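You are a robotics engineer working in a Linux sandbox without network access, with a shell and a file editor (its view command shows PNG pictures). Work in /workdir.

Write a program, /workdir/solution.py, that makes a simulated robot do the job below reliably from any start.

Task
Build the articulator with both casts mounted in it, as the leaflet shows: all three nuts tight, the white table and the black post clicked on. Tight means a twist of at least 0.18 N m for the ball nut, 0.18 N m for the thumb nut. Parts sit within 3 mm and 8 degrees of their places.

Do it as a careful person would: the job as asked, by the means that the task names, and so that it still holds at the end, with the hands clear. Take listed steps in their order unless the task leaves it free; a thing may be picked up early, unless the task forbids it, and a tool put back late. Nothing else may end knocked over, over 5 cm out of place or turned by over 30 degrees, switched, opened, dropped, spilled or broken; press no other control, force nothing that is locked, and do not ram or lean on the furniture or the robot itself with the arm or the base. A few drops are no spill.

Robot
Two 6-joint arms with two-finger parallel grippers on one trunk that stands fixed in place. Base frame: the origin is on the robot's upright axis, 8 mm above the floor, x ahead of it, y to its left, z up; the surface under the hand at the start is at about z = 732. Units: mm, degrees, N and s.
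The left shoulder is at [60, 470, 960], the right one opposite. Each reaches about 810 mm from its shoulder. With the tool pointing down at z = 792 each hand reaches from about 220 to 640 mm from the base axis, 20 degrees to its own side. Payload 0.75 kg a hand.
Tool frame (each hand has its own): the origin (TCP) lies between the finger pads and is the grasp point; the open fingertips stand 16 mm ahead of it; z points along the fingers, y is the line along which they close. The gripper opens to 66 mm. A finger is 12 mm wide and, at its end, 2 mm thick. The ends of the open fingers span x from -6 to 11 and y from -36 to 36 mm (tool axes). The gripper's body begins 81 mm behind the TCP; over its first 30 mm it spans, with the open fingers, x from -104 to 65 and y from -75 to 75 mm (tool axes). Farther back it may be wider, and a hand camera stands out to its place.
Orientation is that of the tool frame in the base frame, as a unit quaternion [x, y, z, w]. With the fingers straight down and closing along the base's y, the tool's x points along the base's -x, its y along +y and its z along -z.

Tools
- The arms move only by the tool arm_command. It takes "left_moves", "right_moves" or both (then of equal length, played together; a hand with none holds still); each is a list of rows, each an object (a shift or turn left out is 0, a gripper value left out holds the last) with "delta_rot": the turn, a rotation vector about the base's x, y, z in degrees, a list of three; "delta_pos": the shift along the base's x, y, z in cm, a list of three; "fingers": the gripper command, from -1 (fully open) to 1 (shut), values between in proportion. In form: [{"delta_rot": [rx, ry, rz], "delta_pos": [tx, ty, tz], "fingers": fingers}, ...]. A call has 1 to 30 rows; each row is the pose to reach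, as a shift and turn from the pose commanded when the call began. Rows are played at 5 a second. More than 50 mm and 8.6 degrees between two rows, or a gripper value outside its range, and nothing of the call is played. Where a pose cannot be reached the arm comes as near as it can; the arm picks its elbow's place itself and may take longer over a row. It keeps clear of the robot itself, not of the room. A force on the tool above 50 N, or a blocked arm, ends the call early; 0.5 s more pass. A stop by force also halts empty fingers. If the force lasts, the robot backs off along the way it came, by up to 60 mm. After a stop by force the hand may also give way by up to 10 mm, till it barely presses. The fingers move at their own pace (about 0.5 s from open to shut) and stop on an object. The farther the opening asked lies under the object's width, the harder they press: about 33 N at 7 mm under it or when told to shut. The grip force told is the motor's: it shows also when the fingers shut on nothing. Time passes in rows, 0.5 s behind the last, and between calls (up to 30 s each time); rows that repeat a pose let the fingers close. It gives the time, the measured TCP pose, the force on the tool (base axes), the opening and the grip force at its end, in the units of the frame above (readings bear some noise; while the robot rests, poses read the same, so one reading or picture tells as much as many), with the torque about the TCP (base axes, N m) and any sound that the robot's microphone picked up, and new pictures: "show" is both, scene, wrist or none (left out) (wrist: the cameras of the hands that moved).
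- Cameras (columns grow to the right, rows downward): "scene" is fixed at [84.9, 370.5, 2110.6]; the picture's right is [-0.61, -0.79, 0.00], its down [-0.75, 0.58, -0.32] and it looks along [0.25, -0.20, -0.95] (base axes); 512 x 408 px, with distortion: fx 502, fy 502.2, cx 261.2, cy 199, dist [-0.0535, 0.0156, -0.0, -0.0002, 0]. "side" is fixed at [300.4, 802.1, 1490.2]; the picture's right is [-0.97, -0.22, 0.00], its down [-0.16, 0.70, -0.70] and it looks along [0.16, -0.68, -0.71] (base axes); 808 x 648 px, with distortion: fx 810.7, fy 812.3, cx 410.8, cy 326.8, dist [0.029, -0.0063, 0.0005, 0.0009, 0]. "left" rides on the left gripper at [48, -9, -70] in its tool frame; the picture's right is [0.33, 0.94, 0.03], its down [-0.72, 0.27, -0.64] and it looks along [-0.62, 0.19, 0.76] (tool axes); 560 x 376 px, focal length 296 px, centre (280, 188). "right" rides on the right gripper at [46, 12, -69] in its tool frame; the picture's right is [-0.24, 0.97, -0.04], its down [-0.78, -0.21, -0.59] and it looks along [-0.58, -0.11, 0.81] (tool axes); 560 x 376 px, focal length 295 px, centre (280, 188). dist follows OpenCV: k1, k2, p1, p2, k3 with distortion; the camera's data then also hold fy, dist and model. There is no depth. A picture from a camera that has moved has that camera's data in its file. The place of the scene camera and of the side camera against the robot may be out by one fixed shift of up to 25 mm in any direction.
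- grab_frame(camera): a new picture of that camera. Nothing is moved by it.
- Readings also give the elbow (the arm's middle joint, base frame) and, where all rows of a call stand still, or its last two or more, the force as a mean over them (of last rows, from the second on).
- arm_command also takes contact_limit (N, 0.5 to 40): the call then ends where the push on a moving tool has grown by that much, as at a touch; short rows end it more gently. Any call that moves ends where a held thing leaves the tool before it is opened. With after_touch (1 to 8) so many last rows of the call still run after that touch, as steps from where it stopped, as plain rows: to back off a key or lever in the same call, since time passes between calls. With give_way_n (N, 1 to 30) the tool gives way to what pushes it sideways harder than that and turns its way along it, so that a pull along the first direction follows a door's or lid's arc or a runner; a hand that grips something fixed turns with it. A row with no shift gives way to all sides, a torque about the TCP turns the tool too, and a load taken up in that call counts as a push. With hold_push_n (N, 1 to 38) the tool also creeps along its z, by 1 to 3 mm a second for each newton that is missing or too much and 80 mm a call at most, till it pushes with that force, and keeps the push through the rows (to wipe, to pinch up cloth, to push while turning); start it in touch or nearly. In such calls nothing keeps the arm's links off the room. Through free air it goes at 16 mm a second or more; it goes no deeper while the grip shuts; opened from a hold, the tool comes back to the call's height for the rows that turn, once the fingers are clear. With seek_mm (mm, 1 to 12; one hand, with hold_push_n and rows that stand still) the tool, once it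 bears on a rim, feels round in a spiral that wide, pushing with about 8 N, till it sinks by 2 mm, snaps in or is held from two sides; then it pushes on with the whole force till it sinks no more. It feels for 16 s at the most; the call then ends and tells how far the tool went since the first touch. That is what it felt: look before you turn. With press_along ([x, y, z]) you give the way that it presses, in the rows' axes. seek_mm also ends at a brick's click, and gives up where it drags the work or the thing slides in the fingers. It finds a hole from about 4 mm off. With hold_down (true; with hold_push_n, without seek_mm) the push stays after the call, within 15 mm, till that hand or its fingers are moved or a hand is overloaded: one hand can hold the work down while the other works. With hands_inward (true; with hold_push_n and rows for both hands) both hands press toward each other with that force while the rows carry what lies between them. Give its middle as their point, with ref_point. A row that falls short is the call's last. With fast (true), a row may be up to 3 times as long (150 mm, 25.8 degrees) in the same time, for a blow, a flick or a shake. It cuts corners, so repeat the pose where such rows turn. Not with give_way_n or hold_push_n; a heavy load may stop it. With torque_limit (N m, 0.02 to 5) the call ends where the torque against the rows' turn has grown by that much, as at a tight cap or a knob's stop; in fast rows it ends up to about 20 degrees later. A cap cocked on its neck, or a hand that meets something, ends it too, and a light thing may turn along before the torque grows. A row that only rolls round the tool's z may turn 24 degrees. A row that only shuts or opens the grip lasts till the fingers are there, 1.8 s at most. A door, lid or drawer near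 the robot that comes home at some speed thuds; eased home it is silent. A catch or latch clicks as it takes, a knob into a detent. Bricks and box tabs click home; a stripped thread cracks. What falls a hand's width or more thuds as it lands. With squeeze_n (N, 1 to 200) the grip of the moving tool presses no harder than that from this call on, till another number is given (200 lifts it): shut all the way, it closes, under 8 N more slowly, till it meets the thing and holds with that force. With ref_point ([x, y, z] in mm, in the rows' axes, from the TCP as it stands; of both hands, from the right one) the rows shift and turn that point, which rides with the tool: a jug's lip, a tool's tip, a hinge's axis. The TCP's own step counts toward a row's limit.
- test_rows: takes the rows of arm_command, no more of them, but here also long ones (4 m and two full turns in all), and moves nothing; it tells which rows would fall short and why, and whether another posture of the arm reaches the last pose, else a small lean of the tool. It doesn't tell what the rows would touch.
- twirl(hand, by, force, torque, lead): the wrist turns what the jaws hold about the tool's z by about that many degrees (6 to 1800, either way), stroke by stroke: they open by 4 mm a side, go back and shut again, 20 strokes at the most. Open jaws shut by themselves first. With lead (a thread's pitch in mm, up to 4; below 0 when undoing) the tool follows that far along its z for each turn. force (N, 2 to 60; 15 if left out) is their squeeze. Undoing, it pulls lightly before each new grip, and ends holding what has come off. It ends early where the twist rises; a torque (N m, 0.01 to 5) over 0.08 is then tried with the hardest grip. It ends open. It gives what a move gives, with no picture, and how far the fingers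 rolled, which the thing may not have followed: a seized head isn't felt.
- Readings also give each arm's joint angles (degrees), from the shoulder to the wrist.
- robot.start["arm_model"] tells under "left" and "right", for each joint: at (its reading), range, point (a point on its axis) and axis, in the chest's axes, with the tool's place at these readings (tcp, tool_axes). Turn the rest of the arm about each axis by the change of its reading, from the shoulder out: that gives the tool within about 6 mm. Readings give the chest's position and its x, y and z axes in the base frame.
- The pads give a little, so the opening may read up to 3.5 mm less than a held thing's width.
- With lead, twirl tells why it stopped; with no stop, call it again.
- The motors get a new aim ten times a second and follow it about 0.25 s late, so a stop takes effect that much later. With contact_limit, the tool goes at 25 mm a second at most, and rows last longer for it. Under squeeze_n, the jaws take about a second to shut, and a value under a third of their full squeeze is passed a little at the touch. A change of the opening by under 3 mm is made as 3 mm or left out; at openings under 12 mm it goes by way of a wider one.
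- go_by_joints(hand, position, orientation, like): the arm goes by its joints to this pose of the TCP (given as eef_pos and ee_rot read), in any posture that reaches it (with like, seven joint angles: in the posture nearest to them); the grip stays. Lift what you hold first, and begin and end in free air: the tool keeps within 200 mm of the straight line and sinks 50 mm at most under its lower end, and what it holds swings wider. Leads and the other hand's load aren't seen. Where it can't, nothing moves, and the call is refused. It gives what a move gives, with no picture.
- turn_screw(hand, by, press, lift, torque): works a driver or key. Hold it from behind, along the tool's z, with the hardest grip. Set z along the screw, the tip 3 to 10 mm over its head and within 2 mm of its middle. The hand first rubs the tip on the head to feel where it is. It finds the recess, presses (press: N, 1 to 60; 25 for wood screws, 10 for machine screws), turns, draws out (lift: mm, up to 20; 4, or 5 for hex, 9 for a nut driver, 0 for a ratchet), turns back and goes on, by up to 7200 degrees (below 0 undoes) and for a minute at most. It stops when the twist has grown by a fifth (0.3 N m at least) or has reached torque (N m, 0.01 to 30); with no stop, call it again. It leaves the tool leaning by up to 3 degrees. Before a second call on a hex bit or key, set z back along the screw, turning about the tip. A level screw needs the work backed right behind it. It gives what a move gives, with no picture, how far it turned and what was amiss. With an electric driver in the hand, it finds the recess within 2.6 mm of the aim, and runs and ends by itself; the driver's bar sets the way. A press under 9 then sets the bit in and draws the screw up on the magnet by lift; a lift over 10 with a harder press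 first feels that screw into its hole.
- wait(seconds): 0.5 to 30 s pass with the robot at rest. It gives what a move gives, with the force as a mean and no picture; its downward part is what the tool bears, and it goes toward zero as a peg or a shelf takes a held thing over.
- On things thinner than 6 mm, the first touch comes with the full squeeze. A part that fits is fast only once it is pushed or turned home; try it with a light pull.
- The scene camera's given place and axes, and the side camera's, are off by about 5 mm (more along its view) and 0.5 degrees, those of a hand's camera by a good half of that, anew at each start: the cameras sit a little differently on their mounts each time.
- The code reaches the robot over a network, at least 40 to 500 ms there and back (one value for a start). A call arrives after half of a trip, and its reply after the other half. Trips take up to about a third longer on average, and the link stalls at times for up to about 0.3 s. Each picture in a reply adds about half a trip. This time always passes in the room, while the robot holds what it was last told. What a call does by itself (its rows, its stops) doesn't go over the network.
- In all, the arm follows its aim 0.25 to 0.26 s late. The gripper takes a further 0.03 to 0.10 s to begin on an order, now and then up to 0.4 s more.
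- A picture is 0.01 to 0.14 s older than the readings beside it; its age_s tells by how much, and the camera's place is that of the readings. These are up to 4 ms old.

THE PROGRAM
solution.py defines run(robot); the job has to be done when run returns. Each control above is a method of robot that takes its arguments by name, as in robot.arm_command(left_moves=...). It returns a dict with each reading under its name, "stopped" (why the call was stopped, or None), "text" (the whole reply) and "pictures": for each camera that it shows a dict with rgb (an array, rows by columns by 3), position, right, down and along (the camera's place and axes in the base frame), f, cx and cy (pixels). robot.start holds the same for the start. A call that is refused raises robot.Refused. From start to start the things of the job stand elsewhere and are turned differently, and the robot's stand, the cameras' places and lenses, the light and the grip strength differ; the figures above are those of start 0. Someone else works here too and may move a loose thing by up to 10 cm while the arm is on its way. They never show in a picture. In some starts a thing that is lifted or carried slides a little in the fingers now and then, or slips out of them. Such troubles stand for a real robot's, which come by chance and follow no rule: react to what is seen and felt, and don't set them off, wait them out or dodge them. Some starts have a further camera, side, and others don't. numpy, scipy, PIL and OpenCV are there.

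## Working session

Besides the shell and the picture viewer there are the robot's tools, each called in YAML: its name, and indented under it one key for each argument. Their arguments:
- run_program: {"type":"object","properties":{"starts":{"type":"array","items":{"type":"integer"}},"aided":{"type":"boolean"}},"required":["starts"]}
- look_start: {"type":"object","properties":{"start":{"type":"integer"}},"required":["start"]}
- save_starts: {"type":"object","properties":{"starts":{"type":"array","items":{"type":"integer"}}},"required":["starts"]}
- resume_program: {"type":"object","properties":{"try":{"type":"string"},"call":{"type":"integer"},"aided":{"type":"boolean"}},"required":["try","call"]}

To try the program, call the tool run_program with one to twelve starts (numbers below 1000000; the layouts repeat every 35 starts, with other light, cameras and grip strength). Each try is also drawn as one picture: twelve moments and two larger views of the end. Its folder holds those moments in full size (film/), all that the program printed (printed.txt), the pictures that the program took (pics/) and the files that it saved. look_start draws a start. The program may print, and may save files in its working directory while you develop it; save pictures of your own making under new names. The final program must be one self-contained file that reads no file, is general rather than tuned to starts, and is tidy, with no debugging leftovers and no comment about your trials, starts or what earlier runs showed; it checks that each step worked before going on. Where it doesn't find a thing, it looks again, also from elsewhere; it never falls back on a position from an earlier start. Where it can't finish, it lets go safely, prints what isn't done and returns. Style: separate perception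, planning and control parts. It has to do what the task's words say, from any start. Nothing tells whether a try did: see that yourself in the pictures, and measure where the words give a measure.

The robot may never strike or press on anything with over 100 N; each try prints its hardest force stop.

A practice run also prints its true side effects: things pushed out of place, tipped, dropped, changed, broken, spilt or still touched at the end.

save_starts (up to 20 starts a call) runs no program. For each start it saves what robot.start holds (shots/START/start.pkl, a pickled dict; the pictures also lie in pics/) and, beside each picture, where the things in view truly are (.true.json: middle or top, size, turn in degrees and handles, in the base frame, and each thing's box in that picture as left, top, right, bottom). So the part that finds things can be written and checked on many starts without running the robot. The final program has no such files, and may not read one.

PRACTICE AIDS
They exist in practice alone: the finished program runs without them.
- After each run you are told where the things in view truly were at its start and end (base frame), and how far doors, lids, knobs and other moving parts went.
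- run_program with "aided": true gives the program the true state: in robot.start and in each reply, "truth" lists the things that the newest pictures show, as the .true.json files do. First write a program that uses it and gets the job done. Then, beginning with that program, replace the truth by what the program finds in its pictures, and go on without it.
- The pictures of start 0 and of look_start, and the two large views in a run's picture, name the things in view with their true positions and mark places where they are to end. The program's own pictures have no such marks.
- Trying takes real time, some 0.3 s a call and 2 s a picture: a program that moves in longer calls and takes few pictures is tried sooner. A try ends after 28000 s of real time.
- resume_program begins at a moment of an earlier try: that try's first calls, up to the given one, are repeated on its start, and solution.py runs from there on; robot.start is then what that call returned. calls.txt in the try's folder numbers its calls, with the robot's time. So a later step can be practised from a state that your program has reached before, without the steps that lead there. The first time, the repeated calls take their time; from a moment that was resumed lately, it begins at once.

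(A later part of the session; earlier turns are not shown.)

```bash
cd /workdir && cat src/8_control.py src/7_plan.py | head -c 29500
```

```text
# ======================================================================================
# Control
# ======================================================================================

class Trouble(Exception):
    """A step did not come off as it should."""


STROKE = 165.0  # the tool rolls from minus this to this while it turns a nut
THREAD_PITCH = 1.0


class Arm:
    """Drives one arm. Its joints are soft and stick, so each aim leads its joint by a learnt angle."""

    LINK_WEIGHTS = (7.8, 7.4, 8.3)  # N: upper arm, forearm, hand
    SAG = np.array([0.0, 0.145, 0.105, 0.65, 0.35, 0.0])  # degrees for each N m of the arm's own weight
    SOFTNESS = np.array([0.29, 0.29, 0.19, 1.3, 0.62, 1.44])  # degrees for each N m of a load
    STICTION = np.array([0.15, 0.6, 0.18, 0.14, 0.18, 0.19])  # degrees
    LIFT = np.array([0.0, -0.2, 0.0, 0.0, 0.0, 0.0])  # degrees: the shoulder rubs harder on its way up
    NEGLIGIBLE = np.array([0.012, 0.03, 0.02, 0.04, 0.04, 0.12])  # degrees
    ASTRAY = spread(10.0, 2.5)  # a tool that ends farther off than this shows that a row fell short

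    def __init__(self, robot, hand):
        self.robot, self.hand, self.side, self.partner = robot, hand, hand.side, None
        self.joints = joint_reading(robot.start, self.side)
        self.ways = np.zeros(6)
        self.burden, self.pace, self.clicked = 0.0, 1.0, False
        self.learnt, self.mended = {way: np.zeros(6) for way in (-1, 1)}, np.zeros(6)
        self.aim = self.joints + self.lead(self.joints, self.ways)
        self.take_reply(robot.start)

    @property
    def tool(self):
        self.hand.take_posture(self.joints, self.ways, self.opening)
        return self.hand.tool.place()

    @property
    def twist(self):
        """The torque against tightening, in N m."""
        return self.reply[f"{self.side}_torque"][2]

    def take_reply(self, reply):
        joints = joint_reading(reply, self.side)
        self.ways = np.where(np.abs(joints - self.joints) > 0.2, np.sign(joints - self.joints), self.ways)
        self.reply, self.joints, self.opening = reply, joints, reply[f"{self.side}_gripper_width"]
        self.hand.take_posture(self.joints, self.ways, self.opening)

    def weight_torques(self, joints):
        tool, points, axes = chain(self.side, joints)
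        centres = (points[1] + points[2]) / 2, (points[2] + points[3]) / 2, carry(tool, np.array([-5.0, 0, -105.0]))
        torques = np.zeros(6)
        for weight, centre, count in zip(self.LINK_WEIGHTS, centres, (2, 3, 6)):
            torques[:count] -= weight * np.cross(axes, centre - points)[:count, 2] / 1000
        return torques

    def learnt_lead(self, ways):
        return ((1 + ways) * self.learnt[1] + (1 - ways) * self.learnt[-1]) / 2

    def lead(self, joints, ways):
        """How far the aim has to lie from the joints to turn them these ways, or to leave them at rest."""
        weight = self.weight_torques(joints)
        return (ways * (self.STICTION + 0.06 * np.abs(weight)) - self.SAG * weight + self.LIFT + self.learnt_lead(ways)
                - self.burden * self.give(joints, FINGERTIP))

    def give(self, joints, point):
        """How far the joints yield to each newton that bears down on a point which rides with the tool."""
        tool, points, axes = chain(self.side, joints)
        return -self.SOFTNESS * np.cross(axes, carry(tool, point) - points)[:, 2] / 1000

    def thrust(self, joints, force, point):
        """The lead with which the joints push such a point straight down."""
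        return self.lead(joints, np.array([0, 1, 1, 0, 0, 0]) * min(1.0, force / 5)) + force * self.give(joints, point)

    def slack_aim(self):
        """The aim with which the arm stays where it is and presses on nothing. A stop leaves it so."""
        return self.joints - self.SAG * self.weight_torques(self.joints)

    def rows_between(self, first, last, speed):
        step = to_twist(invert(forward(self.side, first)) @ forward(self.side, last))
        turn = max(np.degrees(np.linalg.norm(step[3:])), abs(last[5] - first[5]))
        count = int(max(np.linalg.norm(step[:3]) / 49, turn / 8.5) / speed) + 1
        if count == 1:
            return [last]
        aims = np.linspace(first, last, count + 1 + count // 8)
        return [row for pair in zip(aims, aims[1:]) for row in self.rows_between(*pair, speed)]

    def play(self, aims, opening=None, **options):
        """Sends the aims, with as many rows between them as the robot's limits ask for."""
        speed = 2.5 if options.get("fast") else self.pace
        rows = [row for pair in zip([self.aim, *aims], aims) for row in self.rows_between(*pair, speed)]
        grip = {} if opening is None else {"fingers": float(np.clip(1 - 2 * opening / FULL_OPENING, -1, 1))}
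        show = options.pop("show", "none")
        while rows:
            batch, rows = rows[:30], rows[30:]
            origin = forward(self.side, self.aim)
            moves = [dict(delta_pos=((tool[:3, 3] - origin[:3, 3]) / 10).tolist(),
                          delta_rot=np.degrees(to_twist(pose(tool[:3, :3] @ origin[:3, :3].T))[3:]).tolist(), **grip)
                     for tool in (forward(self.side, aim) for aim in batch)]
            try:
                reply = self.robot.arm_command(**{f"{self.side}_moves": moves}, show="none" if rows else show, **options)
            except self.robot.Refused as refusal:
                raise Trouble(f"a move was refused: {refusal}") from refusal
            self.clicked |= any(sound in reply["text"].partition("heard")[2] for sound in ("snap", "click"))
            for arm in (self, self.partner):
                arm.take_reply(reply)
                if reply["stopped"]:
                    arm.aim = arm.slack_aim()
            if reply["stopped"]:
                return False
            self.aim = batch[-1]
        return True

    def follow(self, path, free=True, rest=2, **options):
        """Takes the joints along a path. In free air, it learns the lead from where they end."""
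        start, aims = self.joints, []
        for before, joints in zip([start, *path], path):
            ways = np.sign(joints - before) * (np.abs(joints - before) > self.NEGLIGIBLE)
            aims.append(joints + self.lead(joints, ways))
        if not self.play(aims + aims[-1:] * rest, **options):
            raise Trouble(f"the {self.side} arm was stopped: {self.reply['stopped']}")
        if free and rest:
            self.learn(path[-1] - self.joints, ways)

    def learn(self, lag, ways):
        """Adapts the leads to how far the joints lag, or else mends its record of the robot's aim.

        If they lag as much again after that, the hand is blocked."""
        surplus = lag + self.learnt_lead(ways)
        astray = to_twist(invert(forward(self.side, self.joints)) @ forward(self.side, self.joints + surplus))
        mended, self.mended = self.mended, np.zeros(6)
        if np.linalg.norm(astray / self.ASTRAY) > 1:
            self.learnt = {way: np.zeros(6) for way in (-1, 1)}
            if np.linalg.norm(surplus - mended) < 0.6 * np.linalg.norm(mended):
                self.aim = self.aim + mended
                raise Trouble(f"something is in the way of the {self.side} hand")
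            self.aim, self.mended = self.aim - surplus, surplus
        else:
            for way, learnt in self.learnt.items():
                learnt += np.where(ways == way, 0.25, 0.08 * np.abs(ways)) * lag

    def joints_for(self, tool):
        joints = self.hand.joints_near(tool)
        if np.linalg.norm(self.hand.tool_at(joints)[:3, 3] - tool[:3, 3]) > 40:
            raise Trouble(f"the {self.side} arm cannot reach that far")
        return joints

    def line(self, goal, step):
        start = self.tool
        twist = to_twist(invert(start) @ goal)
        count = int(max(np.linalg.norm(twist[:3]) / step, np.degrees(np.linalg.norm(twist[3:])) / 7.5)) + 1
        return [self.joints_for(start @ from_twist(twist * k / count)) for k in range(1, count + 1)]

    def move(self, goal, step=20.0, **options):
        """Takes the tool along a straight line."""
        self.follow(self.line(goal, step), **options)

    def miss(self, goal, point):
        """How far a point that rides with the tool is from where it should be."""
        return carry(self.tool, point) - carry(goal, point)

    def settle(self, goal, point, tolerance, tries=6):
        """Brings a point that rides with the tool right over its place."""
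        for _ in range(tries):
            miss = self.miss(goal, point)
            if np.linalg.norm(miss[:2]) < tolerance and abs(miss[2]) < 0.5 + 2 * tolerance:
                break
            self.move(goal)

    def shot(self):
        """A picture from where the arm rests."""
        if self.side not in (self.reply.get("pictures") or {}):
            self.play([self.aim], show="wrist")
        return Shot(self.side, View(self.reply["pictures"][self.side]), self.joints, self.ways, self.opening)

    def grip(self, opening, **options):
        self.play([self.aim] * 2, opening, **options)

    def relax(self):
        """Stops pressing, but does not turn back."""
        self.burden, self.pace, self.clicked = 0.0, 1.0, False
        self.play([np.append((self.joints + self.lead(self.joints, np.zeros(6)))[:5], self.aim[5])] * 2)

    def lift(self, height, pace):
        """Lifts a load that is to be carried at a share of the full pace, and learns its weight from the arm's sag."""
        goal, self.pace = shift(z=height) @ self.tool, pace
        self.move(goal, 8, free=False, show="wrist")
        each = (forward(self.side, self.joints + self.give(self.joints, FINGERTIP)) - forward(self.side, self.joints))[2, 3]
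        self.burden = np.clip((self.miss(goal, FINGERTIP)[2] + 1.0) / each, 0, 2 / pace)

    def wiggle(self, point):
        """Rubs a point that rides with the tool round in a small spiral, pushing lightly, so that a hole finds its peg."""
        about, tool = pose(None, carry(self.tool, point)), self.tool
        path = [about @ pose(rot_z(1.5 * np.sin(phase / 35)), rot_z(phase) @ (0.8 + phase / 450, 0, -5)) @ invert(about) @ tool
                for phase in range(0, 1080, 40)]
        self.follow([self.joints_for(tool) for tool in path], free=False, rest=0)

    def press(self, force, point=FINGERTIP):
        return self.play([self.joints + self.thrust(self.joints, force, point)] * 3)

    def spin(self, start, angles, force, point, **options):
        """Turns the tool from a posture about the line through the wrist and a point, and pushes that point down."""
        tool, points, _ = chain(self.side, start)
        wrist, axis = pose(None, points[3]), unit(carry(tool, point) - points[3])
        path = [inverse(self.side, wrist @ from_twist([0, 0, 0, *np.radians(angle) * axis]) @ invert(wrist) @ tool)
                for angle in angles]
        return self.play([joints + self.thrust(joints, force, point) for joints in path], **options)

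    def upright_at(self, point, roll):
        """The tool pose that has the nut pad at a point, with the last joint at an angle."""
        yaw = heading(point - SHOULDER[self.side]) - roll - self.hand.arm.misreading[5]
        rotation = pointing_down(yaw, np.degrees(NUT_PAD[0] / (WRIST_TO_TOOL + NUT_PAD[2])))
        return pose(rotation, point - rotation @ NUT_PAD)


# ======================================================================================
# Planning
# ======================================================================================

@dataclass
class Step:
    """A line of the leaflet: a part goes to its seat, which it meets `entry` mm before it is down."""

    kind: Kind
    seat: tuple  # in the frame's axes
    entry: float
    fastening: str = ""
    guide: Kind = FRAME  # the part that it has to be lined up with


STEPS = (Step(COLUMN, (-53.4, 54.4, 15.3), 85.0), Step(COLUMN, (53.4, 54.4, 15.3), 85.0),
         Step(CROSS_BAR, (0.0, 54.4, 80.3), 19.0),
         Step(BALL_NUT, (-53.4, 54.4, 90.8), 8.0, "screw"), Step(BALL_NUT, (53.4, 54.4, 90.8), 8.0, "screw"),
         Step(BLACK_PLATE, (0.0, 0.0, 14.5), 6.0), Step(TABLE, (0.0, -54.6, 14.5), 7.0, "click"),
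         Step(YELLOW_CAST, (0.0, 0.0, 24.5), 6.0), Step(WAX, (0.0, 0.0, 56.8), 5.0), Step(BLUE_CAST, (0.0, 0.0, 63.8), 5.0),
         Step(RED_PLATE, (0.0, 0.0, 99.4), 7.0, guide=BLUE_CAST), Step(ARM, (0.0, 0.0, 109.2), 20.0, guide=RED_PLATE),
         Step(THUMB_NUT, (0.0, 0.0, 119.0), 9.0, "screw", ARM), Step(POST, (0.0, 54.4, 122.0), 9.0, "click", ARM),
         Step(PIN, (0.0, -54.4, 28.3), 94.5, guide=ARM))


@dataclass
class Hold:
    """How an upright part is taken."""

    lines: list  # along which the fingers can close, the best first: the width, x, y and the tool's yaw
    tips: float  # how far up its sides the fingertips are
    top: float  # where the sides end
    tilts: tuple = (0,)
    squeeze: float = 200.0
    lift: float = 30.0  # straight up, to get it clear
    pace: float = 0.6  # the share of an empty hand's pace at which it is carried


def all_round(width):
    return [(width, 0, 0, yaw) for yaw in range(0, 180, 15)]


def arch_lines(width):
    return [(width, 0, 0.5, 0), (width + 11.5, 11.5, 0.5, -32), (width + 11.5, -11.5, 0.5, 32)]


SLANTS = (0, -5, 5, -10, 10, -14, 14, -18, 18, -24, 24, -30, 30, -36, 36)
HOLDS = {FRAME: Hold([(59.8, 0, 0, yaw) for yaw in (90, 70, 110)] + [(41.8, 0, -33, 90)], 3.0, 13.3, pace=0.27),
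         COLUMN: Hold(all_round(19.4), 45.0, 65.0),
         CROSS_BAR: Hold([(21.4, x, 0, 0) for x in (0, -19, 19, -30, 30)], 1.5, 9.6, SLANTS),
         BALL_NUT: Hold(all_round(25.0), 2.0, 9.3),
         BLACK_PLATE: Hold(all_round(52.0), 2.0, 9.6),
         TABLE: Hold(all_round(29.0), 3.0, 12.5),
         YELLOW_CAST: Hold(arch_lines(47.8), 12.0, 22.3, SLANTS[:9]),
         WAX: Hold(arch_lines(46.0), 1.0, 8.6, SLANTS[:7], squeeze=12.0),
         BLUE_CAST: Hold(arch_lines(47.4), 14.0, 25.0, SLANTS[:9]),
         RED_PLATE: Hold(all_round(52.0), 2.0, 9.2),
         ARM: Hold([(27.0, 0, y, 90) for y in (22, 5, -12)] + [(25.4, x, 54.4, 0) for x in (-27, 27)], 1.5, 9.6, SLANTS[:9]),
         THUMB_NUT: Hold(all_round(25.0), 5.0, 14.4),
         POST: Hold(all_round(13.2), 14.0, 26.6),
         PIN: Hold(all_round(14.0), 98.0, 109.0, lift=55.0)}
LEANS = (0, -8, 8, -15, 15, -22, 22, -30, 30, 38, 45, 49)
NUT_PAD = np.array([2.2, 0.0, 17.0])  # the point of the fingertips that lies on the axis of a nut

JOINT_RANGE = np.array([[-110, -45, 27, -125, 18, -168], [110, 68, 168, 125, 123, 168]])
JOINT_EASE = np.array([[-90, -30, 45, -70, 35, -150], [90, 60, 150, 70, 110, 150]])
OTHER = {"left": "right", "right": "left"}
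RELAY_COST = 12.0  # of putting a part down on the way and taking it anew
CRUISES = ((40, 595), (85, 590), (125, 585), (160, 575), (195, 565), (230, 540), (270, 520))  # height, farthest reach
HEAVING_REACH = 525.0  # with its hand farther out than this, a shoulder may be too weak to raise the frame
SOLE = np.array([spot for spot in level_grid(np.array(FRAME.shape.bounds)[:, :2], 6.0).reshape(-1, 3) + 5 * UP
                 if any(solid.distance(spot[None]) < 2 for solid in FRAME.shape.solids)])


def strain(joints):
    """A cost that grows toward the joints' stops, the stretched elbow and the straight wrist."""
    beyond = np.maximum(*[(joints - ease) / (limit - ease) for ease, limit in zip(JOINT_EASE, JOINT_RANGE)]).clip(0)
    return np.where(beyond < 1, 3 * beyond ** 2, np.inf).sum(axis=-1)


@cache
def gripper_balls(opening):
    """Balls that fill the fingers, the gripper's body, its two cameras and the wrist: x, y, z and radius."""
    balls = [(0, y, -103, 27) for y in range(-57, 58, 19)] + [(0, 0, z, 45) for z in (-135, -165, -200)]
    balls += [(47, y, -78, 20) for y in (-10, 10)] + [(35, 0, -102, 27), (-82, 0, -108, 32)]
    balls += [(-42, y, -108, 28) for y in (-16, 16)]
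    for z in (16, 14, 11, 7, 2, -4, -11, -19, -28, -37, -46, -57, -68, -78):
        back, front, inner, outer = (np.interp(-z, (-17, 16, 45, 80), edge) for edge in
                                     ((-1.8, -12, -21, -26), (8.2, 14, 25, 14), (0.1, 3.2, 6, 8), (1.7, 16, 31, 25)))
        radius = min((outer - inner) / 2, 6.0)
        balls += [(x, side * (opening / 2 + y), z, radius) for x in np.linspace(back + radius, front - radius, 4)
                  for y in {inner + radius, outer - radius} for side in (-1, 1)]
    return np.array(balls, float)


@dataclass
class Grasp:
    tool: np.ndarray  # in the part's axes
    width: float
    cost: float

    @property
    def opening(self):
        return min(round(self.width) + 15, FULL_OPENING)


@cache
def upright_grasps(kind, scale):
    """The ways to take an upright part, leaning about the line that the fingers close along or tilting across it."""
    hold, result = HOLDS[kind], []
    for (width, *spot, yaw), flip, lean, tilt in product(hold.lines, (0, 180), LEANS, hold.tilts):
        rotation, slant = pointing_down(yaw + flip, lean) @ rot_x(tilt), abs(np.sin(np.radians(tilt)))
        tips = hold.tips + 5 * abs(rotation[2, 0]) + np.clip(hold.top - 3 - hold.tips - slant * width / 2, 0, 20 * slant)
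        depth = max(0.0, min(6.0, (hold.top - tips) / 2))
        tip = scale * np.array([*spot, tips]) - depth * rotation[:, 2] * (1, 1, 0) / rotation[2, 2]
        grasp = Grasp(pose(rotation, tip - rotation @ FINGERTIP), scale * width,
                      (lean / 26) ** 2 + (tilt / 8) ** 2 + np.abs(np.subtract((width, *spot), hold.lines[0][:3])) @ (0.6, 0.05, 0.05))
        body = gripper_balls(grasp.opening)
        body = body[body[:, 2] < -30]
        if min((solid.distance(carry(grasp.tool, body[:, :3])) - body[:, 3]).min() for solid in kind.shape.solids) > 3:
            result.append(grasp)
    return result


@dataclass
class Leg:
    """One hand takes a part and puts it at a place, turned there to one of its twins."""

    cost: float = np.inf
    side: str = None
    grasp: Grasp = None
    place: np.ndarray = None
    twin: np.ndarray = None


class Obstacles:
    """What a hand has to keep clear of, with the parts at given places."""

    def __init__(self, bench, layout, solids=()):
        self.bench, self.solids, self.known = bench, [*bench.solids, *solids], {}
        self.bodies = [(part.shape, invert(bench.world.sized(place))) for part, place in layout.items()]

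    def gaps(self, points, radii, far):
        """How far balls stay from each of the obstacles that are near them."""
        heights = np.where(radii > 8, self.bench.read(self.bench.broad_heights, points), self.bench.read(self.bench.heights, points))
        gaps = [(points[:, 2] - radii - heights - self.bench.world.bench_height).min()]
        gaps += [(solid.distance(points) - radii).min() for solid in self.solids]
        for shape, back in self.bodies:
            local = carry(back, points)
            near = np.all((local > shape.bounds[0] - far - radii[:, None]) & (local < shape.bounds[1] + far + radii[:, None]), axis=1)
            if near.any():
                gaps.append(min((solid.distance(local[near]) - radii[near]).min() for solid in shape.solids))
        return np.array(gaps)

    def crowding(self, tool, opening):
        """A cost that grows as a hand nears something at a pose or on its way back out of it."""
        key = np.rint(tool * (100, 100, 100, 1)).astype(int).tobytes(), opening
            balls = gripper_balls(opening)
            points, large = carry(tool, balls[:, :3]), balls[:, 3] > 8
            way_out = [points[large] - back * tool[:3, 2] for back in (28, 55)]
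            gaps = self.gaps(np.vstack([points + 3 * UP, *way_out]), np.append(balls[:, 3], [balls[large, 3]] * 2), 12)
            self.known[key] = np.inf if gaps.min() < -9 else np.sum((5 - gaps).clip(0) ** 2 / 3 + (12 - gaps).clip(0) / 16)


class Planner:
    """Chooses grasps, relays, the place to build at and the ways through the air."""

    def __init__(self, world, bench):
        self.world, self.bench = world, bench
        self.setbacks = []  # the tool poses at which the present step has gone wrong

    def layout(self, without=None):
        return {part: part.place() for part in self.world.parts if part is not without}

    # ---- Grasps ----

    def grasps(self, kind, place):
        """The ways to take a part that lies at a place."""
        if not upright(place):
            return self.odd_grasps(kind, place)
        return upright_grasps(kind, round(self.world.scale, 2))

    def odd_grasps(self, kind, place):
        """The ways to take a part that lies on its side or on its head: across its main body."""
        body = kind.shape.body
        corners = self.world.scale * body.corners @ place[:3, :3].T
        above = self.world.scale * (body.centre - kind.shape.corners) @ place[2, :3]
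        along = heading(place[:3, 2] if abs(place[2, 2]) < 0.8 else place[:3, 0])
        result = []
        for turn in range(0, 360, 15 if abs(place[2, 2]) > 0.8 and not kind.period else 90):
            width = np.ptp(corners @ rot_z(along + turn)[:, 1])
            for lean, tilt in product(LEANS, SLANTS[:11] if width < FULL_OPENING - 6 else ()):
                rotation = place[:3, :3].T @ pointing_down(along + turn, lean) @ rot_x(tilt)
                depth = np.clip((above.max() - 1.5 - 5 * abs(np.sin(np.radians(lean)))) / np.cos(np.radians(lean)), 2.5, 5.0)
                tool = pose(rotation, self.world.scale * body.centre - rotation @ (FINGERTIP - depth * UP))
                result.append(Grasp(tool, width, (lean / 45) ** 2 + (tilt / 7) ** 2))
        return result

    def wariness(self, tools):
        """A cost on tool poses like those at which the step has gone wrong, so that it is tried in another way."""
        return sum(5 * np.exp(-np.sum((tools - other)[..., :3, :3] ** 2, axis=(-2, -1)) / 0.3
                              - np.sum((tools - other)[..., :2, 3] ** 2, axis=-1) / 30 ** 2) for other in self.setbacks)

    def leg(self, part, start, place, obstacles, sides=SHOULDER, step=None):
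        """The best way to take a part from one place to another in one go."""
        grasps = self.grasps(part.kind, start)
        if step and (step.fastening == "screw" or step.kind is POST):
            grasps = [grasp for grasp in grasps if grasp.tool[2, 2] < -0.999]
        tools, turns = np.array([grasp.tool for grasp in grasps]).reshape(-1, 4, 4), twins(part.kind)
        own = np.array([grasp.cost for grasp in grasps]) * (5 if part.kind is PIN else 2 if step else 1)
        picks, puts, best = start @ tools, (place @ turns)[:, None] @ tools, Leg()
        own = own + self.wariness(picks) + self.wariness(puts)
        for side in sides:
            hand = self.world.hands[side]
            costs = own + strain(hand.joints_for(picks)) + np.where(puts[..., 2, 2] < -0.64, 0, np.inf)
            if part.kind is FRAME:
                hands = (self.drag(side, start) @ picks @ shift(z=-110))[:, :2, 3]
                costs += ((np.linalg.norm(hands - SHOULDER[side][:2], axis=1) - HEAVING_REACH).clip(0) / 9) ** 2
            some = np.nonzero(costs < np.inf)
            costs[some] += np.maximum(*[strain(hand.joints_for(shift(z=rise) @ puts[some]))
                                        for rise in (0, step.entry + 10 if step else 10)])
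            for turn, index in zip(*np.unravel_index(np.argsort(costs, axis=None), costs.shape)):
                cost, grasp = costs[turn, index], grasps[index]
                if cost >= best.cost - 1.5:
                    break
                cost += obstacles.crowding(picks[index], grasp.opening)
                if cost < best.cost:
                    cost += obstacles.crowding(puts[turn, index], round(grasp.width) + 6)
                if cost < best.cost:
                    best = Leg(cost, side, grasp, place, turns[turn])
        return best

    def drag(self, side, start):
        """The slide over bare bench that brings the frame from a place to where a hand can lift it."""
        room, inward = self.bench.room(self.layout(self.world.part(FRAME))), (SHOULDER[side] - start[:3, 3]) * (1, 1, 0)
        slides = np.array([[length * rot_z(yaw) @ unit(inward) for length in range(0, 130, 5)] for yaw in range(-60, 61, 10)])
        margins = self.bench.read(room, slides[:, :, None] + carry(self.world.sized(start), SOLE)).min(axis=2)
        free = np.minimum.accumulate(margins, axis=1) >= np.clip(margins[0, 0], 4, 10)
        return shift(*min([np.zeros(3), *slides[free]],
                          key=lambda slide: max(np.linalg.norm(inward - slide), HEAVING_REACH - 10) + 0.2 * np.linalg.norm(slide)))

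    def relay_spots(self, part, layout):
        """Bare spots of the bench that lie well for both hands or for one."""
        spots, room = self.bench.spots, self.bench.room(layout) - np.hypot(*part.shape.corners[:, :2].T).max()
        reaches = [np.abs(np.linalg.norm(spots[..., :2] - shoulder[:2], axis=-1) - 470) for shoulder in SHOULDER.values()]
        costs, result = np.where(room > 10, 1.5 * (65 - room).clip(0), np.inf), []
        for reach in [np.maximum(*reaches)] * 4 + [reach + 0.2 * np.maximum(*reaches) for reach in reaches] * 2:
            cell = np.unravel_index(np.argmin(costs + reach), costs.shape)
            if costs[cell] < np.inf:
                result.append(spots[cell] + self.world.bench_height * UP)
                costs[np.linalg.norm(spots - spots[cell], axis=-1) < 55] = np.inf
        return result

    def way(self, part, start, seat, obstacles, sides, step, spots, relays=2):
        """The first leg of the best way to a seat with so many relays at most, and that way's whole cost."""
        first = self.leg(part, start, seat, obstacles, sides, step) if upright(start) or part.kind is PIN else Leg()
        least, stops = first.cost, []
        if relays and start[2, 2] > -0.8 and part.kind is not PIN:
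            stops += [rot_z(yaw) for yaw in range(0, part.kind.period or 1, 30)]
        if relays > 1 and not upright(start):
            stops += [rot_z(yaw) @ rot_x(-90) for yaw in range(0, 360, 45)]
        for rotation, spot in product(stops, spots):
            if least < RELAY_COST * (1 if upright(rotation) else 2) + 4:
                break
            leg = self.leg(part, start, resting(part.shape, rotation, spot, self.world.scale), obstacles)
            if leg.cost + RELAY_COST < least:
                rest = self.way(part, leg.place, seat, obstacles, sides, step, [spot], 0 if upright(rotation) else 1)[1]
                if leg.cost + RELAY_COST + rest < least:
                    first, least = leg, leg.cost + RELAY_COST + rest
        return first, least

    def next_leg(self, part, seat, sides=SHOULDER, step=None):
        layout = self.layout(part)
        return self.way(part, part.place(), seat, Obstacles(self.bench, layout), sides, step, self.relay_spots(part, layout))

    def fits(self, side, place):
        """Whether a hand can put what it holds at a place."""
        part, hand = self.world.load(side), self.world.hands[side]
        tool = place @ invert(part.local)
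        reached = np.abs(hand.joints_near(tool) - hand.joints_for(tool)).max() < 0.1
        return reached and Obstacles(self.bench, self.layout(part)).crowding(tool, round(hand.opening) + 3) < 35

    def way_out(self, part):
        """How far a part in a hand has to go straight up to be clear of whatever it may be stuck on or in."""
        over_frame = invert(self.world.part(FRAME).place()) @ part.place()
        return max([20.0] + [step.seat[2] + step.entry + 12 - over_frame[2, 3] for step in STEPS
                             if step.kind is part.kind and np.linalg.norm(over_frame[:2, 3] - step.seat[:2]) < 12])

    def put_away(self, side):
        """A place on the bare bench where a hand can stand what it holds, or else lay it."""
        part, hand = self.world.load(side), self.world.hands[side]
        layout, rotation = self.layout(part), part.place()[:3, :3]
        lying = Rotation.align_vectors([rotation[:, 2] * (1, 1, 0) + 1e-6], [rotation[:, 2]])[0].as_matrix() @ rotation
        obstacles, best = Obstacles(self.bench, layout), (np.inf, None)
        postures = ((np.inf if part.kind is PIN else 0, np.eye(3)), (100, lying), (200, rotation))
        for (drawback, posture), spot, yaw in product(postures, self.relay_spots(part, layout), range(0, 360, 30)):
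            place = resting(part.shape, rot_z(yaw) @ posture, spot, self.world.scale)
            tool = place @ invert(part.local)
            cost = strain(hand.joints_for(tool)) + drawback
            if cost < best[0] and tool[2, 2] < -0.55:
                best = min(best, (cost + obstacles.crowding(tool, round(hand.opening) + 9), place), key=lambda way: way[0])
        return best[1]

    # ---- Pressing ----

    def poke(self, sides, point, obstacles, lean_cost):
        """The cost, hand and tool pose with which shut fingertips press best on a point."""
        yaws, leans = np.array(list(product(range(0, 360, 15), (0, -8, 8, -16, 16, -24, 24, -32, 32)))).T
        tools = np.array([pose(rotation, point + 5 * abs(rotation[2, 0]) * UP - rotation @ FINGERTIP)
                          for rotation in map(pointing_down, yaws, leans)])
        best = np.inf, None, None
        for side in sides:
            costs = lean_cost * (leans / 16) ** 2 + strain(self.world.hands[side].joints_for(tools))
            f
```

```bash
cd /workdir && cat src/8_control.py src/7_plan.py | tail -c +29501; cat dev/hx.py
```

```text
or index in np.argsort(costs):
                if costs[index] >= best[0] - 1.0:
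                    break
                cost = costs[index] + obstacles.crowding(tools[index], 0)
                best = min(best, (cost, side, tools[index]), key=lambda way: way[0])
        return best

    def sweep(self, side, seat):
        """The room that a hand and its forearm take up while they turn a nut."""
        x, y, z = seat[:3, 3]
        joints = chain(side, inverse(side, pose(pointing_down(0), (x, y, z + 25))))[1]
        forearm = Solid(*[ring(60, joint[2] + rise, *joint[:2], 8) for joint in joints[2:4] for rise in (-55, 55)])
        return [forearm, drum(95, z + 65, z + 170, x, y, 12), drum(122, z + 100, z + 190, x, y, 12)]

    def brace(self, side, frame, seat, layout):
        """How the other hand holds the frame down while this one turns a nut."""
        point = carry(self.world.sized(frame), np.array([0.0, -36.0, 13.3]))
        return self.poke([OTHER[side]], point, Obstacles(self.bench, layout, self.sweep(side, seat)), 0.3)

    def screwing_sides(self, step, frame, layout):
        """The hands that can turn a step's nut, each with its cost."""
        seat, costs = self.seat(step, frame), {}
        for side, hand in self.world.hands.items():
            outward = pointing_down(heading(seat[:3, 3] - SHOULDER[side]))
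            cost = 4 * strain(hand.joints_for(pose(outward, seat[:3, 3] + 45 * UP)))
            if cost < np.inf and step.kind is BALL_NUT:
                cost += self.brace(side, frame, seat, layout)[0]
            if cost < 20:
                costs[side] = cost
        return {side: cost for side, cost in costs.items() if cost < min(costs.values()) + 5}

    # ---- The place to build at ----

    def seat(self, step, frame):
        return frame @ shift(*self.world.scale * np.array(step.seat))

    def building_cost(self, frame, steps, limit, rough):
        """What the steps would cost with the frame at a place, counted only up to a limit.

        A rough count takes every relay to be easy."""
        base = self.world.part(FRAME)
        layout = {part: frame @ part.local if part.parent is base else part.place() for part in self.world.parts}
        layout[base], total = frame, 0.0
        loose = [part for part in layout if part.parent is self.world.bench]
        for step in steps:
            seat = self.seat(step, frame)
            sides = self.screwing_sides(step, frame, layout) if step.fastening == "screw" else dict.fromkeys(SHOULDER, 0)
            part = next(part for part in loose if part.kind is step.kind)
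            start, obstacles = layout.pop(part), Obstacles(self.bench, layout)
            cost = self.leg(part, start, seat, obstacles, sides, step).cost if upright(start) else np.inf
            if cost > RELAY_COST + 4 and rough:
                cost = min(cost, RELAY_COST + 4 + self.leg(part, shift(z=60) @ seat, seat, obstacles, sides, step).cost)
            elif cost > RELAY_COST + 4:
                cost = min(200, self.way(part, start, seat, obstacles, sides, step, self.relay_spots(part, layout))[1])
            total += cost + min(sides.values(), default=np.inf)
            if total >= limit:
                return np.inf
            loose.remove(part)
            layout[part] = seat
        return total

    def site(self, steps):
        """Where the frame should stand for the steps that are left, or None if it stands well."""
        frame = self.world.part(FRAME)
        layout = self.layout(frame)
        room, spots = self.bench.room(layout), self.bench.spots[::4, ::4].reshape(-1, 3) + self.world.bench_height * UP
        spots = spots[(spots[:, 0] < 560) & (np.abs(spots[:, 1]) < 330) & (self.bench.read(room, spots) > 35)]
        nuts = np.array([step.seat for step in STEPS if step.fastening == "screw"])
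        options = []
        for yaw in range(0, 360, 15):
            margin = self.bench.read(room, spots[:, None] + self.world.scale * SOLE @ rot_z(yaw).T).min(axis=1)
            reaches = np.array([np.linalg.norm((spots[:, None] + nuts @ rot_z(yaw).T - shoulder)[..., :2], axis=-1)
                                for shoulder in SHOULDER.values()])
            costs = 3 * (reaches.min(axis=0).max(axis=1) - 525).clip(0) + reaches[..., -1].max(axis=0).clip(545)
            costs += np.where(margin > 8, 1.5 * (35 - margin).clip(0), np.inf)
            for _ in range(3):
                options.append((costs.min(), pose(rot_z(yaw), spots[costs.argmin()])))
                costs[np.linalg.norm(spots - spots[costs.argmin()], axis=1) < 50] = np.inf
        obstacles = Obstacles(self.bench, layout)
        ranked = [(self.building_cost(frame.place(), steps, np.inf, True), 0.0, None)]
        for guess, place in sorted(options, key=lambda option: option[0]):
            limit = min(option[0] for option in ranked) + 25
            if guess == np.inf or len(ranked) > 24 and limit < np.inf:
                break
            moving = RELAY_COST + min(self.leg(frame, frame.place(), place, obstacles).cost,
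                                      2 * RELAY_COST + self.leg(frame, place, place, obstacles).cost)
            ranked.append((moving + (self.building_cost(place, steps, limit - moving, True) if moving < limit else 0), moving, place))
        best, least = None, np.inf
        for rough, moving, place in sorted(ranked, key=lambda option: option[0])[:8]:
            if rough < least - 12:
                cost = moving + self.building_cost(frame.place() if place is None else place, steps, least - moving, False)
                if cost < least:
                    best, least = place, cost
        return best

    # ---- Ways through the air ----

    def flight(self, side, start, goal, solids=()):
        """The postures that take a hand up, across above all that is in the way, and down."""
        hand, load, balls = self.world.hands[side], self.world.load(side), gripper_balls(FULL_OPENING)
        if load:
            corners = carry(self.world.sized(load.local), load.shape.points[::max(1, len(load.shape.points) // 80)])
            balls = np.vstack([balls, np.column_stack([corners, np.full(len(corners), 4.0)])])
        obstacles = Obstacles(self.bench, self.layout(load), solids)

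        def lifted(tool, share, cruise, reach):
            rise = max(0.0, self.world.bench_height + cruise - (carry(tool, balls[:, :3])[:, 2] - balls[:, 3]).min())
            reach += np.clip(np.linalg.norm(hand.span(tool)) - reach, 0, 602 - reach) * (1 - share ** 2)
            return hand.joints_near(shift(z=share * rise) @ tool, reach)

        best = -np.inf, None
        for cruise, reach in CRUISES[0 if load else 1:]:
            up, down = ([lifted(tool, share, cruise, reach) for share in (0.3, 0.65, 1.0)] for tool in (start, goal))
            count = int(np.abs((down[-1] - up[-1]) / (4.5, 6, 8, 8, 8, 8)).max()) + 2
            across = [lifted(hand.tool_at(joints), 1.0, cruise, reach) for joints in np.linspace(up[-1], down[-1], count)]
            gap = min(obstacles.gaps(carry(hand.tool_at(joints), balls[:, :3]), balls[:, 3], 25).min() for joints in across)
            if gap > best[0]:
                best = gap, [*up, *across[1:-1], *down[::-1], hand.joints_near(goal)]
            if gap > 22:
                break
        path = best[1]
        return [joints for joints, after in zip(path, path[1:]) if np.abs(after - joints).max() > 0.3] + path[-1:]

    def viewpoints(self, target, distances):
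        """Three hands and tool poses whose cameras see the bench around a point from different sides."""
        obstacles, options, chosen = Obstacles(self.bench, self.layout()), [], []
        free = [side for side in SHOULDER if not self.world.load(side)]
        for side, yaw, lean, distance in product(free, range(0, 360, 30), (-30, -15, 0, 15), distances):
            hand, rotation = self.world.hands[side], pointing_down(yaw, lean)
            eye = hand.camera.local[:3, 3]
            sight = rotation @ unit(FINGERTIP + (20, 0, 0) - eye)
            tool = pose(rotation, target - distance * sight - rotation @ eye)
            cost = strain(hand.joints_for(tool)) + ((lean + 12) / 25) ** 2 + distance / 60
            if cost < np.inf and obstacles.crowding(shift(z=-25) @ tool, FULL_OPENING) < 1:
                options.append((cost, side, tool))
        while options and len(chosen) < 3:
            _, side, tool = min(options, key=lambda option: option[0])
            chosen.append((side, tool))
            options = [(cost + 2 * (other != side) + 6 * max(0, view[:3, 0] @ tool[:3, 0]), other, view)
                       for cost, other, view in options]
        return sorted(chosen, key=lambda choice: choice[0])
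"""dev harness: logging, pickling, resume"""
import sol,pickle,copyreg,time,os,traceback,glob
from sol import *
from PIL import Image
np.set_printoptions(precision=1,suppress=True,linewidth=250)
KIND={'articulator frame':FRAME,'upper arm':ARM,'cross bar':CROSS_BAR,'black mounting plate':BLACK_PLATE,'red mounting plate':RED_PLATE,'wax bite':WAX,'yellow mounted cast':YELLOW_CAST,'blue mounted cast':BLUE_CAST,'pin table':TABLE,'thumb nut':THUMB_NUT,'ball nut':BALL_NUT,'column':COLUMN,'prop post':POST,'incisal pin':PIN}
def kind_of(n): return next(k for k in KIT if k.name==n)
def shape_of(n): return kind_of(n).shape
sol.kind_of=kind_of; sol.shape_of=shape_of; kind_of.__module__=shape_of.__module__='sol'
copyreg.pickle(Kind,lambda k:(kind_of,(k.name,))); copyreg.pickle(Shape,lambda s:(shape_of,(next(k.name for k in KIT if k.shape is s),)))
class S: n=0; job=None; depth=0; pic=0; truth=[]; shots=[]
def log(*a): print(f'{S.n:4d}'+' '*S.depth,*a,file=open('log.txt','a'))
def f(v): return '('+' '.join(f'{x:.1f}' for x in v)+')'
def extra(r):
    t=r['text'].split('chest axes')[-1].strip().split('\n')[1:]
    return ' | '.join(l for l in t if l.strip() and not l.startswith(('stopped','stops so far')) and 'mean force' not in l and '.png' not in l and not l.startswith(('pictures','truth')))[:300]
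class Rob:
    def __init__(s,r): s.r=r; s.start=r.start; s.Refused=r.Refused
    def arm_command(s,**kw):
        r=s.r.arm_command(**kw); S.n+=1
        if r.get('pictures') and 'truth' in r: S.truth=r['truth']
        e=extra(r)
        if r['stopped'] or e: log('!!',r['stopped'] or '',e)
        return r
def state(p):
    W=S.job.world; F=W.part(FRAME); P=p.place(); c=carry(W.sized(P),p.shape.centre)
    o=f'bel {f(c)} y{heading(P[:3,0]):.0f} t{angle_between(P[:3,2],UP):.1f}'
    T=[t for t in S.truth if KIND.get(t['name']) is p.kind]
    if T:
        t=min(T,key=lambda t:np.linalg.norm(t['centre']-c)); o+=f" | true-bel {f(t['centre']-c)} y{t['yaw']:.0f} t{t.get('tilt',0):.0f}"
        tf=[t for t in S.truth if KIND.get(t['name']) is FRAME]
        if tf and p.parent is F:
            tf=tf[0]; o+=' inframe '+f((rot_z(tf['yaw']).T@(np.array(t['centre'])-tf['centre'])+(0,0,tf['size'][2]/2-t['size'][2]/2))/W.scale+(F.shape.centre-p.shape.centre)*(1,1,0))
    if p.parent is F: o+=' loc '+f(p.local[:3,3]/W.scale)
    return o
def overlay(arm,parts,tag):
    W=S.job.world; sh=arm.shot(); im=cv2.resize((255*(arm.reply['pictures'][arm.side]['rgb']/255.)**.7).astype(np.uint8),None,fx=2,fy=2,interpolation=cv2.INTER_CUBIC)
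    for p in parts:
        c=Contour(sh.view,p.shape,W.belief.relation(arm.hand.camera,p)[0],W.scale,W.screens(arm.hand,p))
        for u in np.round(c.pixels*2+.5).astype(int): im[u[1]:u[1]+2,u[0]:u[0]+2]=(255,0,255)
    Image.fromarray(im).save(f'o{S.n:04d}_{tag}.jpg',quality=88)
def wrap_(cls,name,after=None,before=None,indent=False):
    fn=getattr(cls,name)
    def g(self,*a,**k):
        if before: before(self,*a,**k)
        S.depth+=indent
        try: r=fn(self,*a,**k)
        except Trouble as e:
            if not hasattr(e,'told'): e.told=1; log('TROUBLE',e)
            raise
        finally: S.depth-=indent
        if after: after(self,r,*a,**k)
        return r
    setattr(cls,name,g)
def dump(tag):
    j=S.job; A=j.worker.arms.values(); r=next(iter(A)).robot
    for a in A: a.robot=None
    pickle.dump(j,open(f's{S.n}.pkl','wb'))
    for a in A: a.robot=r
    log('DUMP',tag,'t',max(a.reply['time_s'] for a in A),'real',round(time.time()-S.t0))
def ft(a): return f"F{f(a.reply[a.side+'_ft_force'])} T{a.reply[a.side+'_torque'][2]} w{a.opening} tip{f(carry(a.tool,FINGERTIP))}"
def tool(T): return f'lean {np.degrees(np.arctan2(-T[2,0],-T[2,2])):.0f} tilt {np.degrees(np.arcsin(T[2,1])):.0f}'
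def install():
    for n in ('search','put_down','hover','insert','push_home','touch','screw','recover','let_go','tighten','tour','poke'):
        if hasattr(Worker,n): wrap_(Worker,n,before=lambda s,*a,n=n,**k:log(n),indent=True)
    wrap_(Worker,'pick',before=lambda s,a,p,g:log('pick',a.side,p.kind.name,tool(p.place()@g.tool),'q',a.hand.joints_for(p.place()@g.tool).round()),indent=True)
    wrap_(Worker,'look',lambda s,r,a,p,*_,**k:(log(f'look {p.kind.name} {r:.2f}',state(p)),overlay(a,[p]+s.world.riders(p)+[q for q in [s.world.load(a.side)] if q and p is s.frame],p.kind.name.split()[0])))
    def law(s,r,a,*_,**k):
        p=s.world.load(a.side); log('work',r,state(s.frame),*(['\n'+' '*(9+S.depth),state(p)] if p else [])); overlay(a,[s.frame]+[q for q in s.world.parts if q is p or q.parent is s.frame],'work')
    def rec(W,sh,p):
        a=S.job.worker.arms[sh.side]; pickle.dump((W,(a.side,a.reply['pictures'][a.side],a.joints,a.ways,a.opening),W.kit.index(p),S.truth),open(f'w{S.n:04d}_{W.kit.index(p)}.pkl','wb'))
    wrap_(World,'watch',before=rec)
    def fa(F,p,shots,area): pickle.dump((F,p,[(s.side,s.view.raw,s.joints,s.ways,s.opening) for s in shots],area,S.truth),open(f'f{S.n:04d}.pkl','wb'))
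    wrap_(Finder,'suspects',lambda F,r,*_:log('suspects',*map(f,r)),fa); wrap_(Finder,'find_frame',lambda F,r,*_:log('found',r,state(S.job.frame)),lambda F,s,a:fa(F,None,s,a))
    wrap_(Finder,'find_tumbled',lambda F,r,p,*_:log('found',round(r,2),state(p)),fa); wrap_(View,'__init__',lambda v,r,p:setattr(v,'raw',p))
    wrap_(Arm,'wiggle',lambda a,r,p:log('wiggled',ft(a)),lambda a,p:log('wiggle',ft(a)))
    wrap_(Worker,'lower',lambda s,r,a,pl,*_,**k:log('lower',r,f(s.world.load(a.side).place()[:3,3]-pl()[:3,3]),tool(a.tool),ft(a)))
    wrap_(Worker,'close_on',lambda s,r,a,p,g:log('shut',round(g.width,1),ft(a)))
    wrap_(Arm,'settle',lambda a,r,g,p,*_,**k:log('settle',f(a.miss(g,p))))
    wrap_(Arm,'press',lambda a,r,F,*_,**k:log('press',a.side,F,ft(a)))
    wrap_(Arm,'spin',lambda a,r,*_,**k:log('spin',r,round(a.joints[5]),ft(a)))
    wrap_(Arm,'play',lambda a,r,*_,**k:print(S.n,int(a.side=='left'),int(r),*np.round([*a.aim,*a.joints,*a.reply[a.side+'_ft_force'],*a.reply[a.side+'_torque'],a.burden,a.reply['time_s']],2),file=open('aims.txt','a')))
    wrap_(Arm,'learn',before=lambda a,lag,w:log('ASTRAY',a.side,lag,a.learnt_lead(w),a.joints.round()) if np.linalg.norm(to_twist(invert(forward(a.side,a.joints))@forward(a.side,a.joints+lag+a.learnt_lead(w)))/a.ASTRAY)>1 else 0)
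    wrap_(Arm,'lift',lambda a,r,*_:log('burden',round(a.burden,1),ft(a) if a.pace<.3 else ''))
    wrap_(Job,'advance',before=lambda j:dump('== '+j.steps_left[0].kind.name))
    wrap_(Arm,'shot',lambda a,r:S.shots.append((a.side,a.reply['pictures'][a.side],a.joints,a.ways,a.opening)) if not S.job.worker.planner else 0)
    def sv(s,r): pickle.dump((S.start,S.shots),open('survey.pkl','wb')); S.shots=[]; __import__('ctypes').CDLL(None).malloc_trim(0); log('scale',round(s.world.scale,3),'bench',round(s.world.bench_height,1),*[a.hand.arm.errors[:6] for a in s.arms.values()])
    wrap_(Worker,'survey',sv)
def inject(chance,seed,kinds=None):
    """opens the fingers part way through a flight with a load"""
    rng=np.random.default_rng(seed); fly=Worker.fly; done=set()
    def g(w,a,goal,*r,**k):
        p=w.world.load(a.side)
        if p and p not in done and p is not w.frame and (kinds is None or p.kind in kinds):
            done.add(p)
            if rng.uniform()<chance:
                w.park(a.partner); path=w.planner.flight(a.side,a.tool,goal); aims=[q+a.lead(q,np.zeros(6)) for q in path]
                rows=[x for pr in zip([a.aim,*aims],aims) for x in a.rows_between(*pr,a.pace)]; n=min(len(rows),int(rng.integers(3,11))); rows=(rows+rows[-1:]*2)[:n+2]; o=forward(a.side,a.aim)
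                mv=[dict(delta_pos=((t[:3,3]-o[:3,3])/10).tolist(),delta_rot=np.degrees(to_twist(pose(t[:3,:3]@o[:3,:3].T))[3:]).tolist(),**({'fingers':-1} if i>=n-1 else {})) for i,t in enumerate(forward(a.side,q) for q in rows)]
                rp=a.robot.arm_command(**{a.side+'_moves':mv}); a.take_reply(rp); a.aim=a.slack_aim() if rp['stopped'] else rows[-1]; a.grip(0)
                log('INJECTED',p.kind.name,f(p.place()[:3,3])); raise Trouble('injected drop of '+p.kind.name)
        return fly(w,a,goal,*r,**k)
    Worker.fly=g
def main(robot,steps=99):
    S.t0=time.time(); install(); R=Rob(robot); S.start=robot.start; init=Job.__init__
    def make(j,r):
        S.job=j
        if robot.start['time_s']>1:
            fn=open('/workdir/dev/resume.txt').read().strip(); S.n=int(os.path.basename(fn)[1:-4]); vars(j).update(vars(pickle.load(open(fn,'rb'))))
            for a in j.worker.arms.values(): a.robot=r
        else: init(j,r)
    Job.__init__=make
    def stop(j,p,st):
        if len(j.mounted)>=steps or os.path.exists('/workdir/STOP'): raise KeyboardInterrupt
    wrap_(Job,'mount',before=stop)
    try: sol.run(R); log('END',len(S.job.mounted),'real',round(time.time()-S.t0))
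    except KeyboardInterrupt: dump('stop')
    except Exception: log('CRASH',traceback.format_exc()[-1200:]); print('CRASH')
    if S.shots: pickle.dump((S.start,S.shots),open('survey.pkl','wb'))
```

```bash
cd /workdir && cat lg; grep -n "DUMP\|TROUBLE\|INJECT\|!!" runs/037_start131/log.txt | cut -c1-220 | tail -50
```

```text
#!/bin/bash
# lg RUN_START from to [grep -v pattern]
d=$(ls -d /workdir/runs/*$1 | tail -1)
awk -v a=${2:-0} -v b=${3:-9999} '/^ *[0-9]+ /{n=$1} n>=a&&n<=b' $d/log.txt | grep -v "${4:-zzzz}" | sed 's/  */ /g; s/true-bel/d/; s/-0\.0/0/g; s/\.0\([ )]\)/\1/g' | cut -c1-${W:-170}
109: 143 DUMP == cross bar t 481.8 real 738
120: 152   !!  heard: thud
121: 153   INJECTED cross bar (545.2 165.0 868.4)
122: 153   TROUBLE injected drop of cross bar
124: 158 DUMP == cross bar t 515.5 real 765
150: 186 DUMP == ball nut t 616.6 real 859
160: 192  !!  heard: thud
161: 193  INJECTED ball nut (368.7 89.4 869.2)
162: 193  TROUBLE injected drop of ball nut
164: 198 DUMP == ball nut t 642.4 real 881
193: 236  !! stopped in row 15 (left hand): the torque grew by the amount asked; the commanded pose is now the measured one 
228: 285  !! stopped in row 30 (left hand): the torque grew by the amount asked; the commanded pose is now the measured one 
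248: 309  !! stopped in row 8 (left hand): the torque grew by the amount asked; the commanded pose is now the measured one 
273: 338  !! stopped in row 13 (left hand): the torque grew by the amount asked; the commanded pose is now the measured one 
284: 351 DUMP == ball nut t 1011.4 real 1489
308: 375  !! stopped in row 10 (left hand): the torque grew by the amount asked; the commanded pose is now the measured one 
353: 447  !! stopped in row 5 (left hand): the torque grew by the amount asked; the commanded pose is now the measured one 
373: 469  !! stopped in row 16 (left hand): the torque grew by the amount asked; the commanded pose is now the measured one 
382: 479 DUMP == black plate t 1301.7 real 1990
402: 498 DUMP == white table t 1345.6 real 2027
419: 513  !!  heard: snap
425: 516 DUMP == yellow cast t 1388.8 real 2063
447: 536 DUMP == wax bite t 1443.7 real 2115
467: 556 DUMP == blue cast t 1492.6 real 2151
478: 562   !!  heard: thud
479: 563   INJECTED blue cast (315.6 -54.0 913.7)
480: 563   TROUBLE injected drop of blue cast
482: 563 DUMP == blue cast t 1513.4 real 2165
507: 596 DUMP == red plate t 1640.8 real 2261
527: 618 DUMP == upper arm t 1691.6 real 2308
559: 654 DUMP == thumb nut t 1773.0 real 2428
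591: 700  TROUBLE the thumb nut has come off
593: 705 DUMP == thumb nut t 1925.0 real 2728
612: 795  TROUBLE the frame is nowhere to be seen
614: 795 DUMP == thumb nut t 2335.8 real 3082
619: 823  TROUBLE the frame is nowhere to be seen
621: 823 DUMP == thumb nut t 2478.8 real 3215
634: 882 DUMP == upper arm t 2784.2 real 3558
645: 941  TROUBLE the upper arm is nowhere to be seen
647: 946 DUMP == upper arm t 3170.5 real 3856
661:1002 DUMP == red plate t 3492.0 real 4101
670:1051  TROUBLE the red plate is nowhere to be seen
672:1051 DUMP == red plate t 3726.6 real 4275
682:1103  TROUBLE the red plate is nowhere to be seen
684:1103 DUMP == red plate t 3990.2 real 4480
694:1155  TROUBLE the red plate is nowhere to be seen
696:1155 DUMP == red plate t 4254.6 real 4686
706:1207  TROUBLE the red plate is nowhere to be seen
708:1207 DUMP == red plate t 4516.2 real 4855
718:1259  TROUBLE the red plate is nowhere to be seen
```

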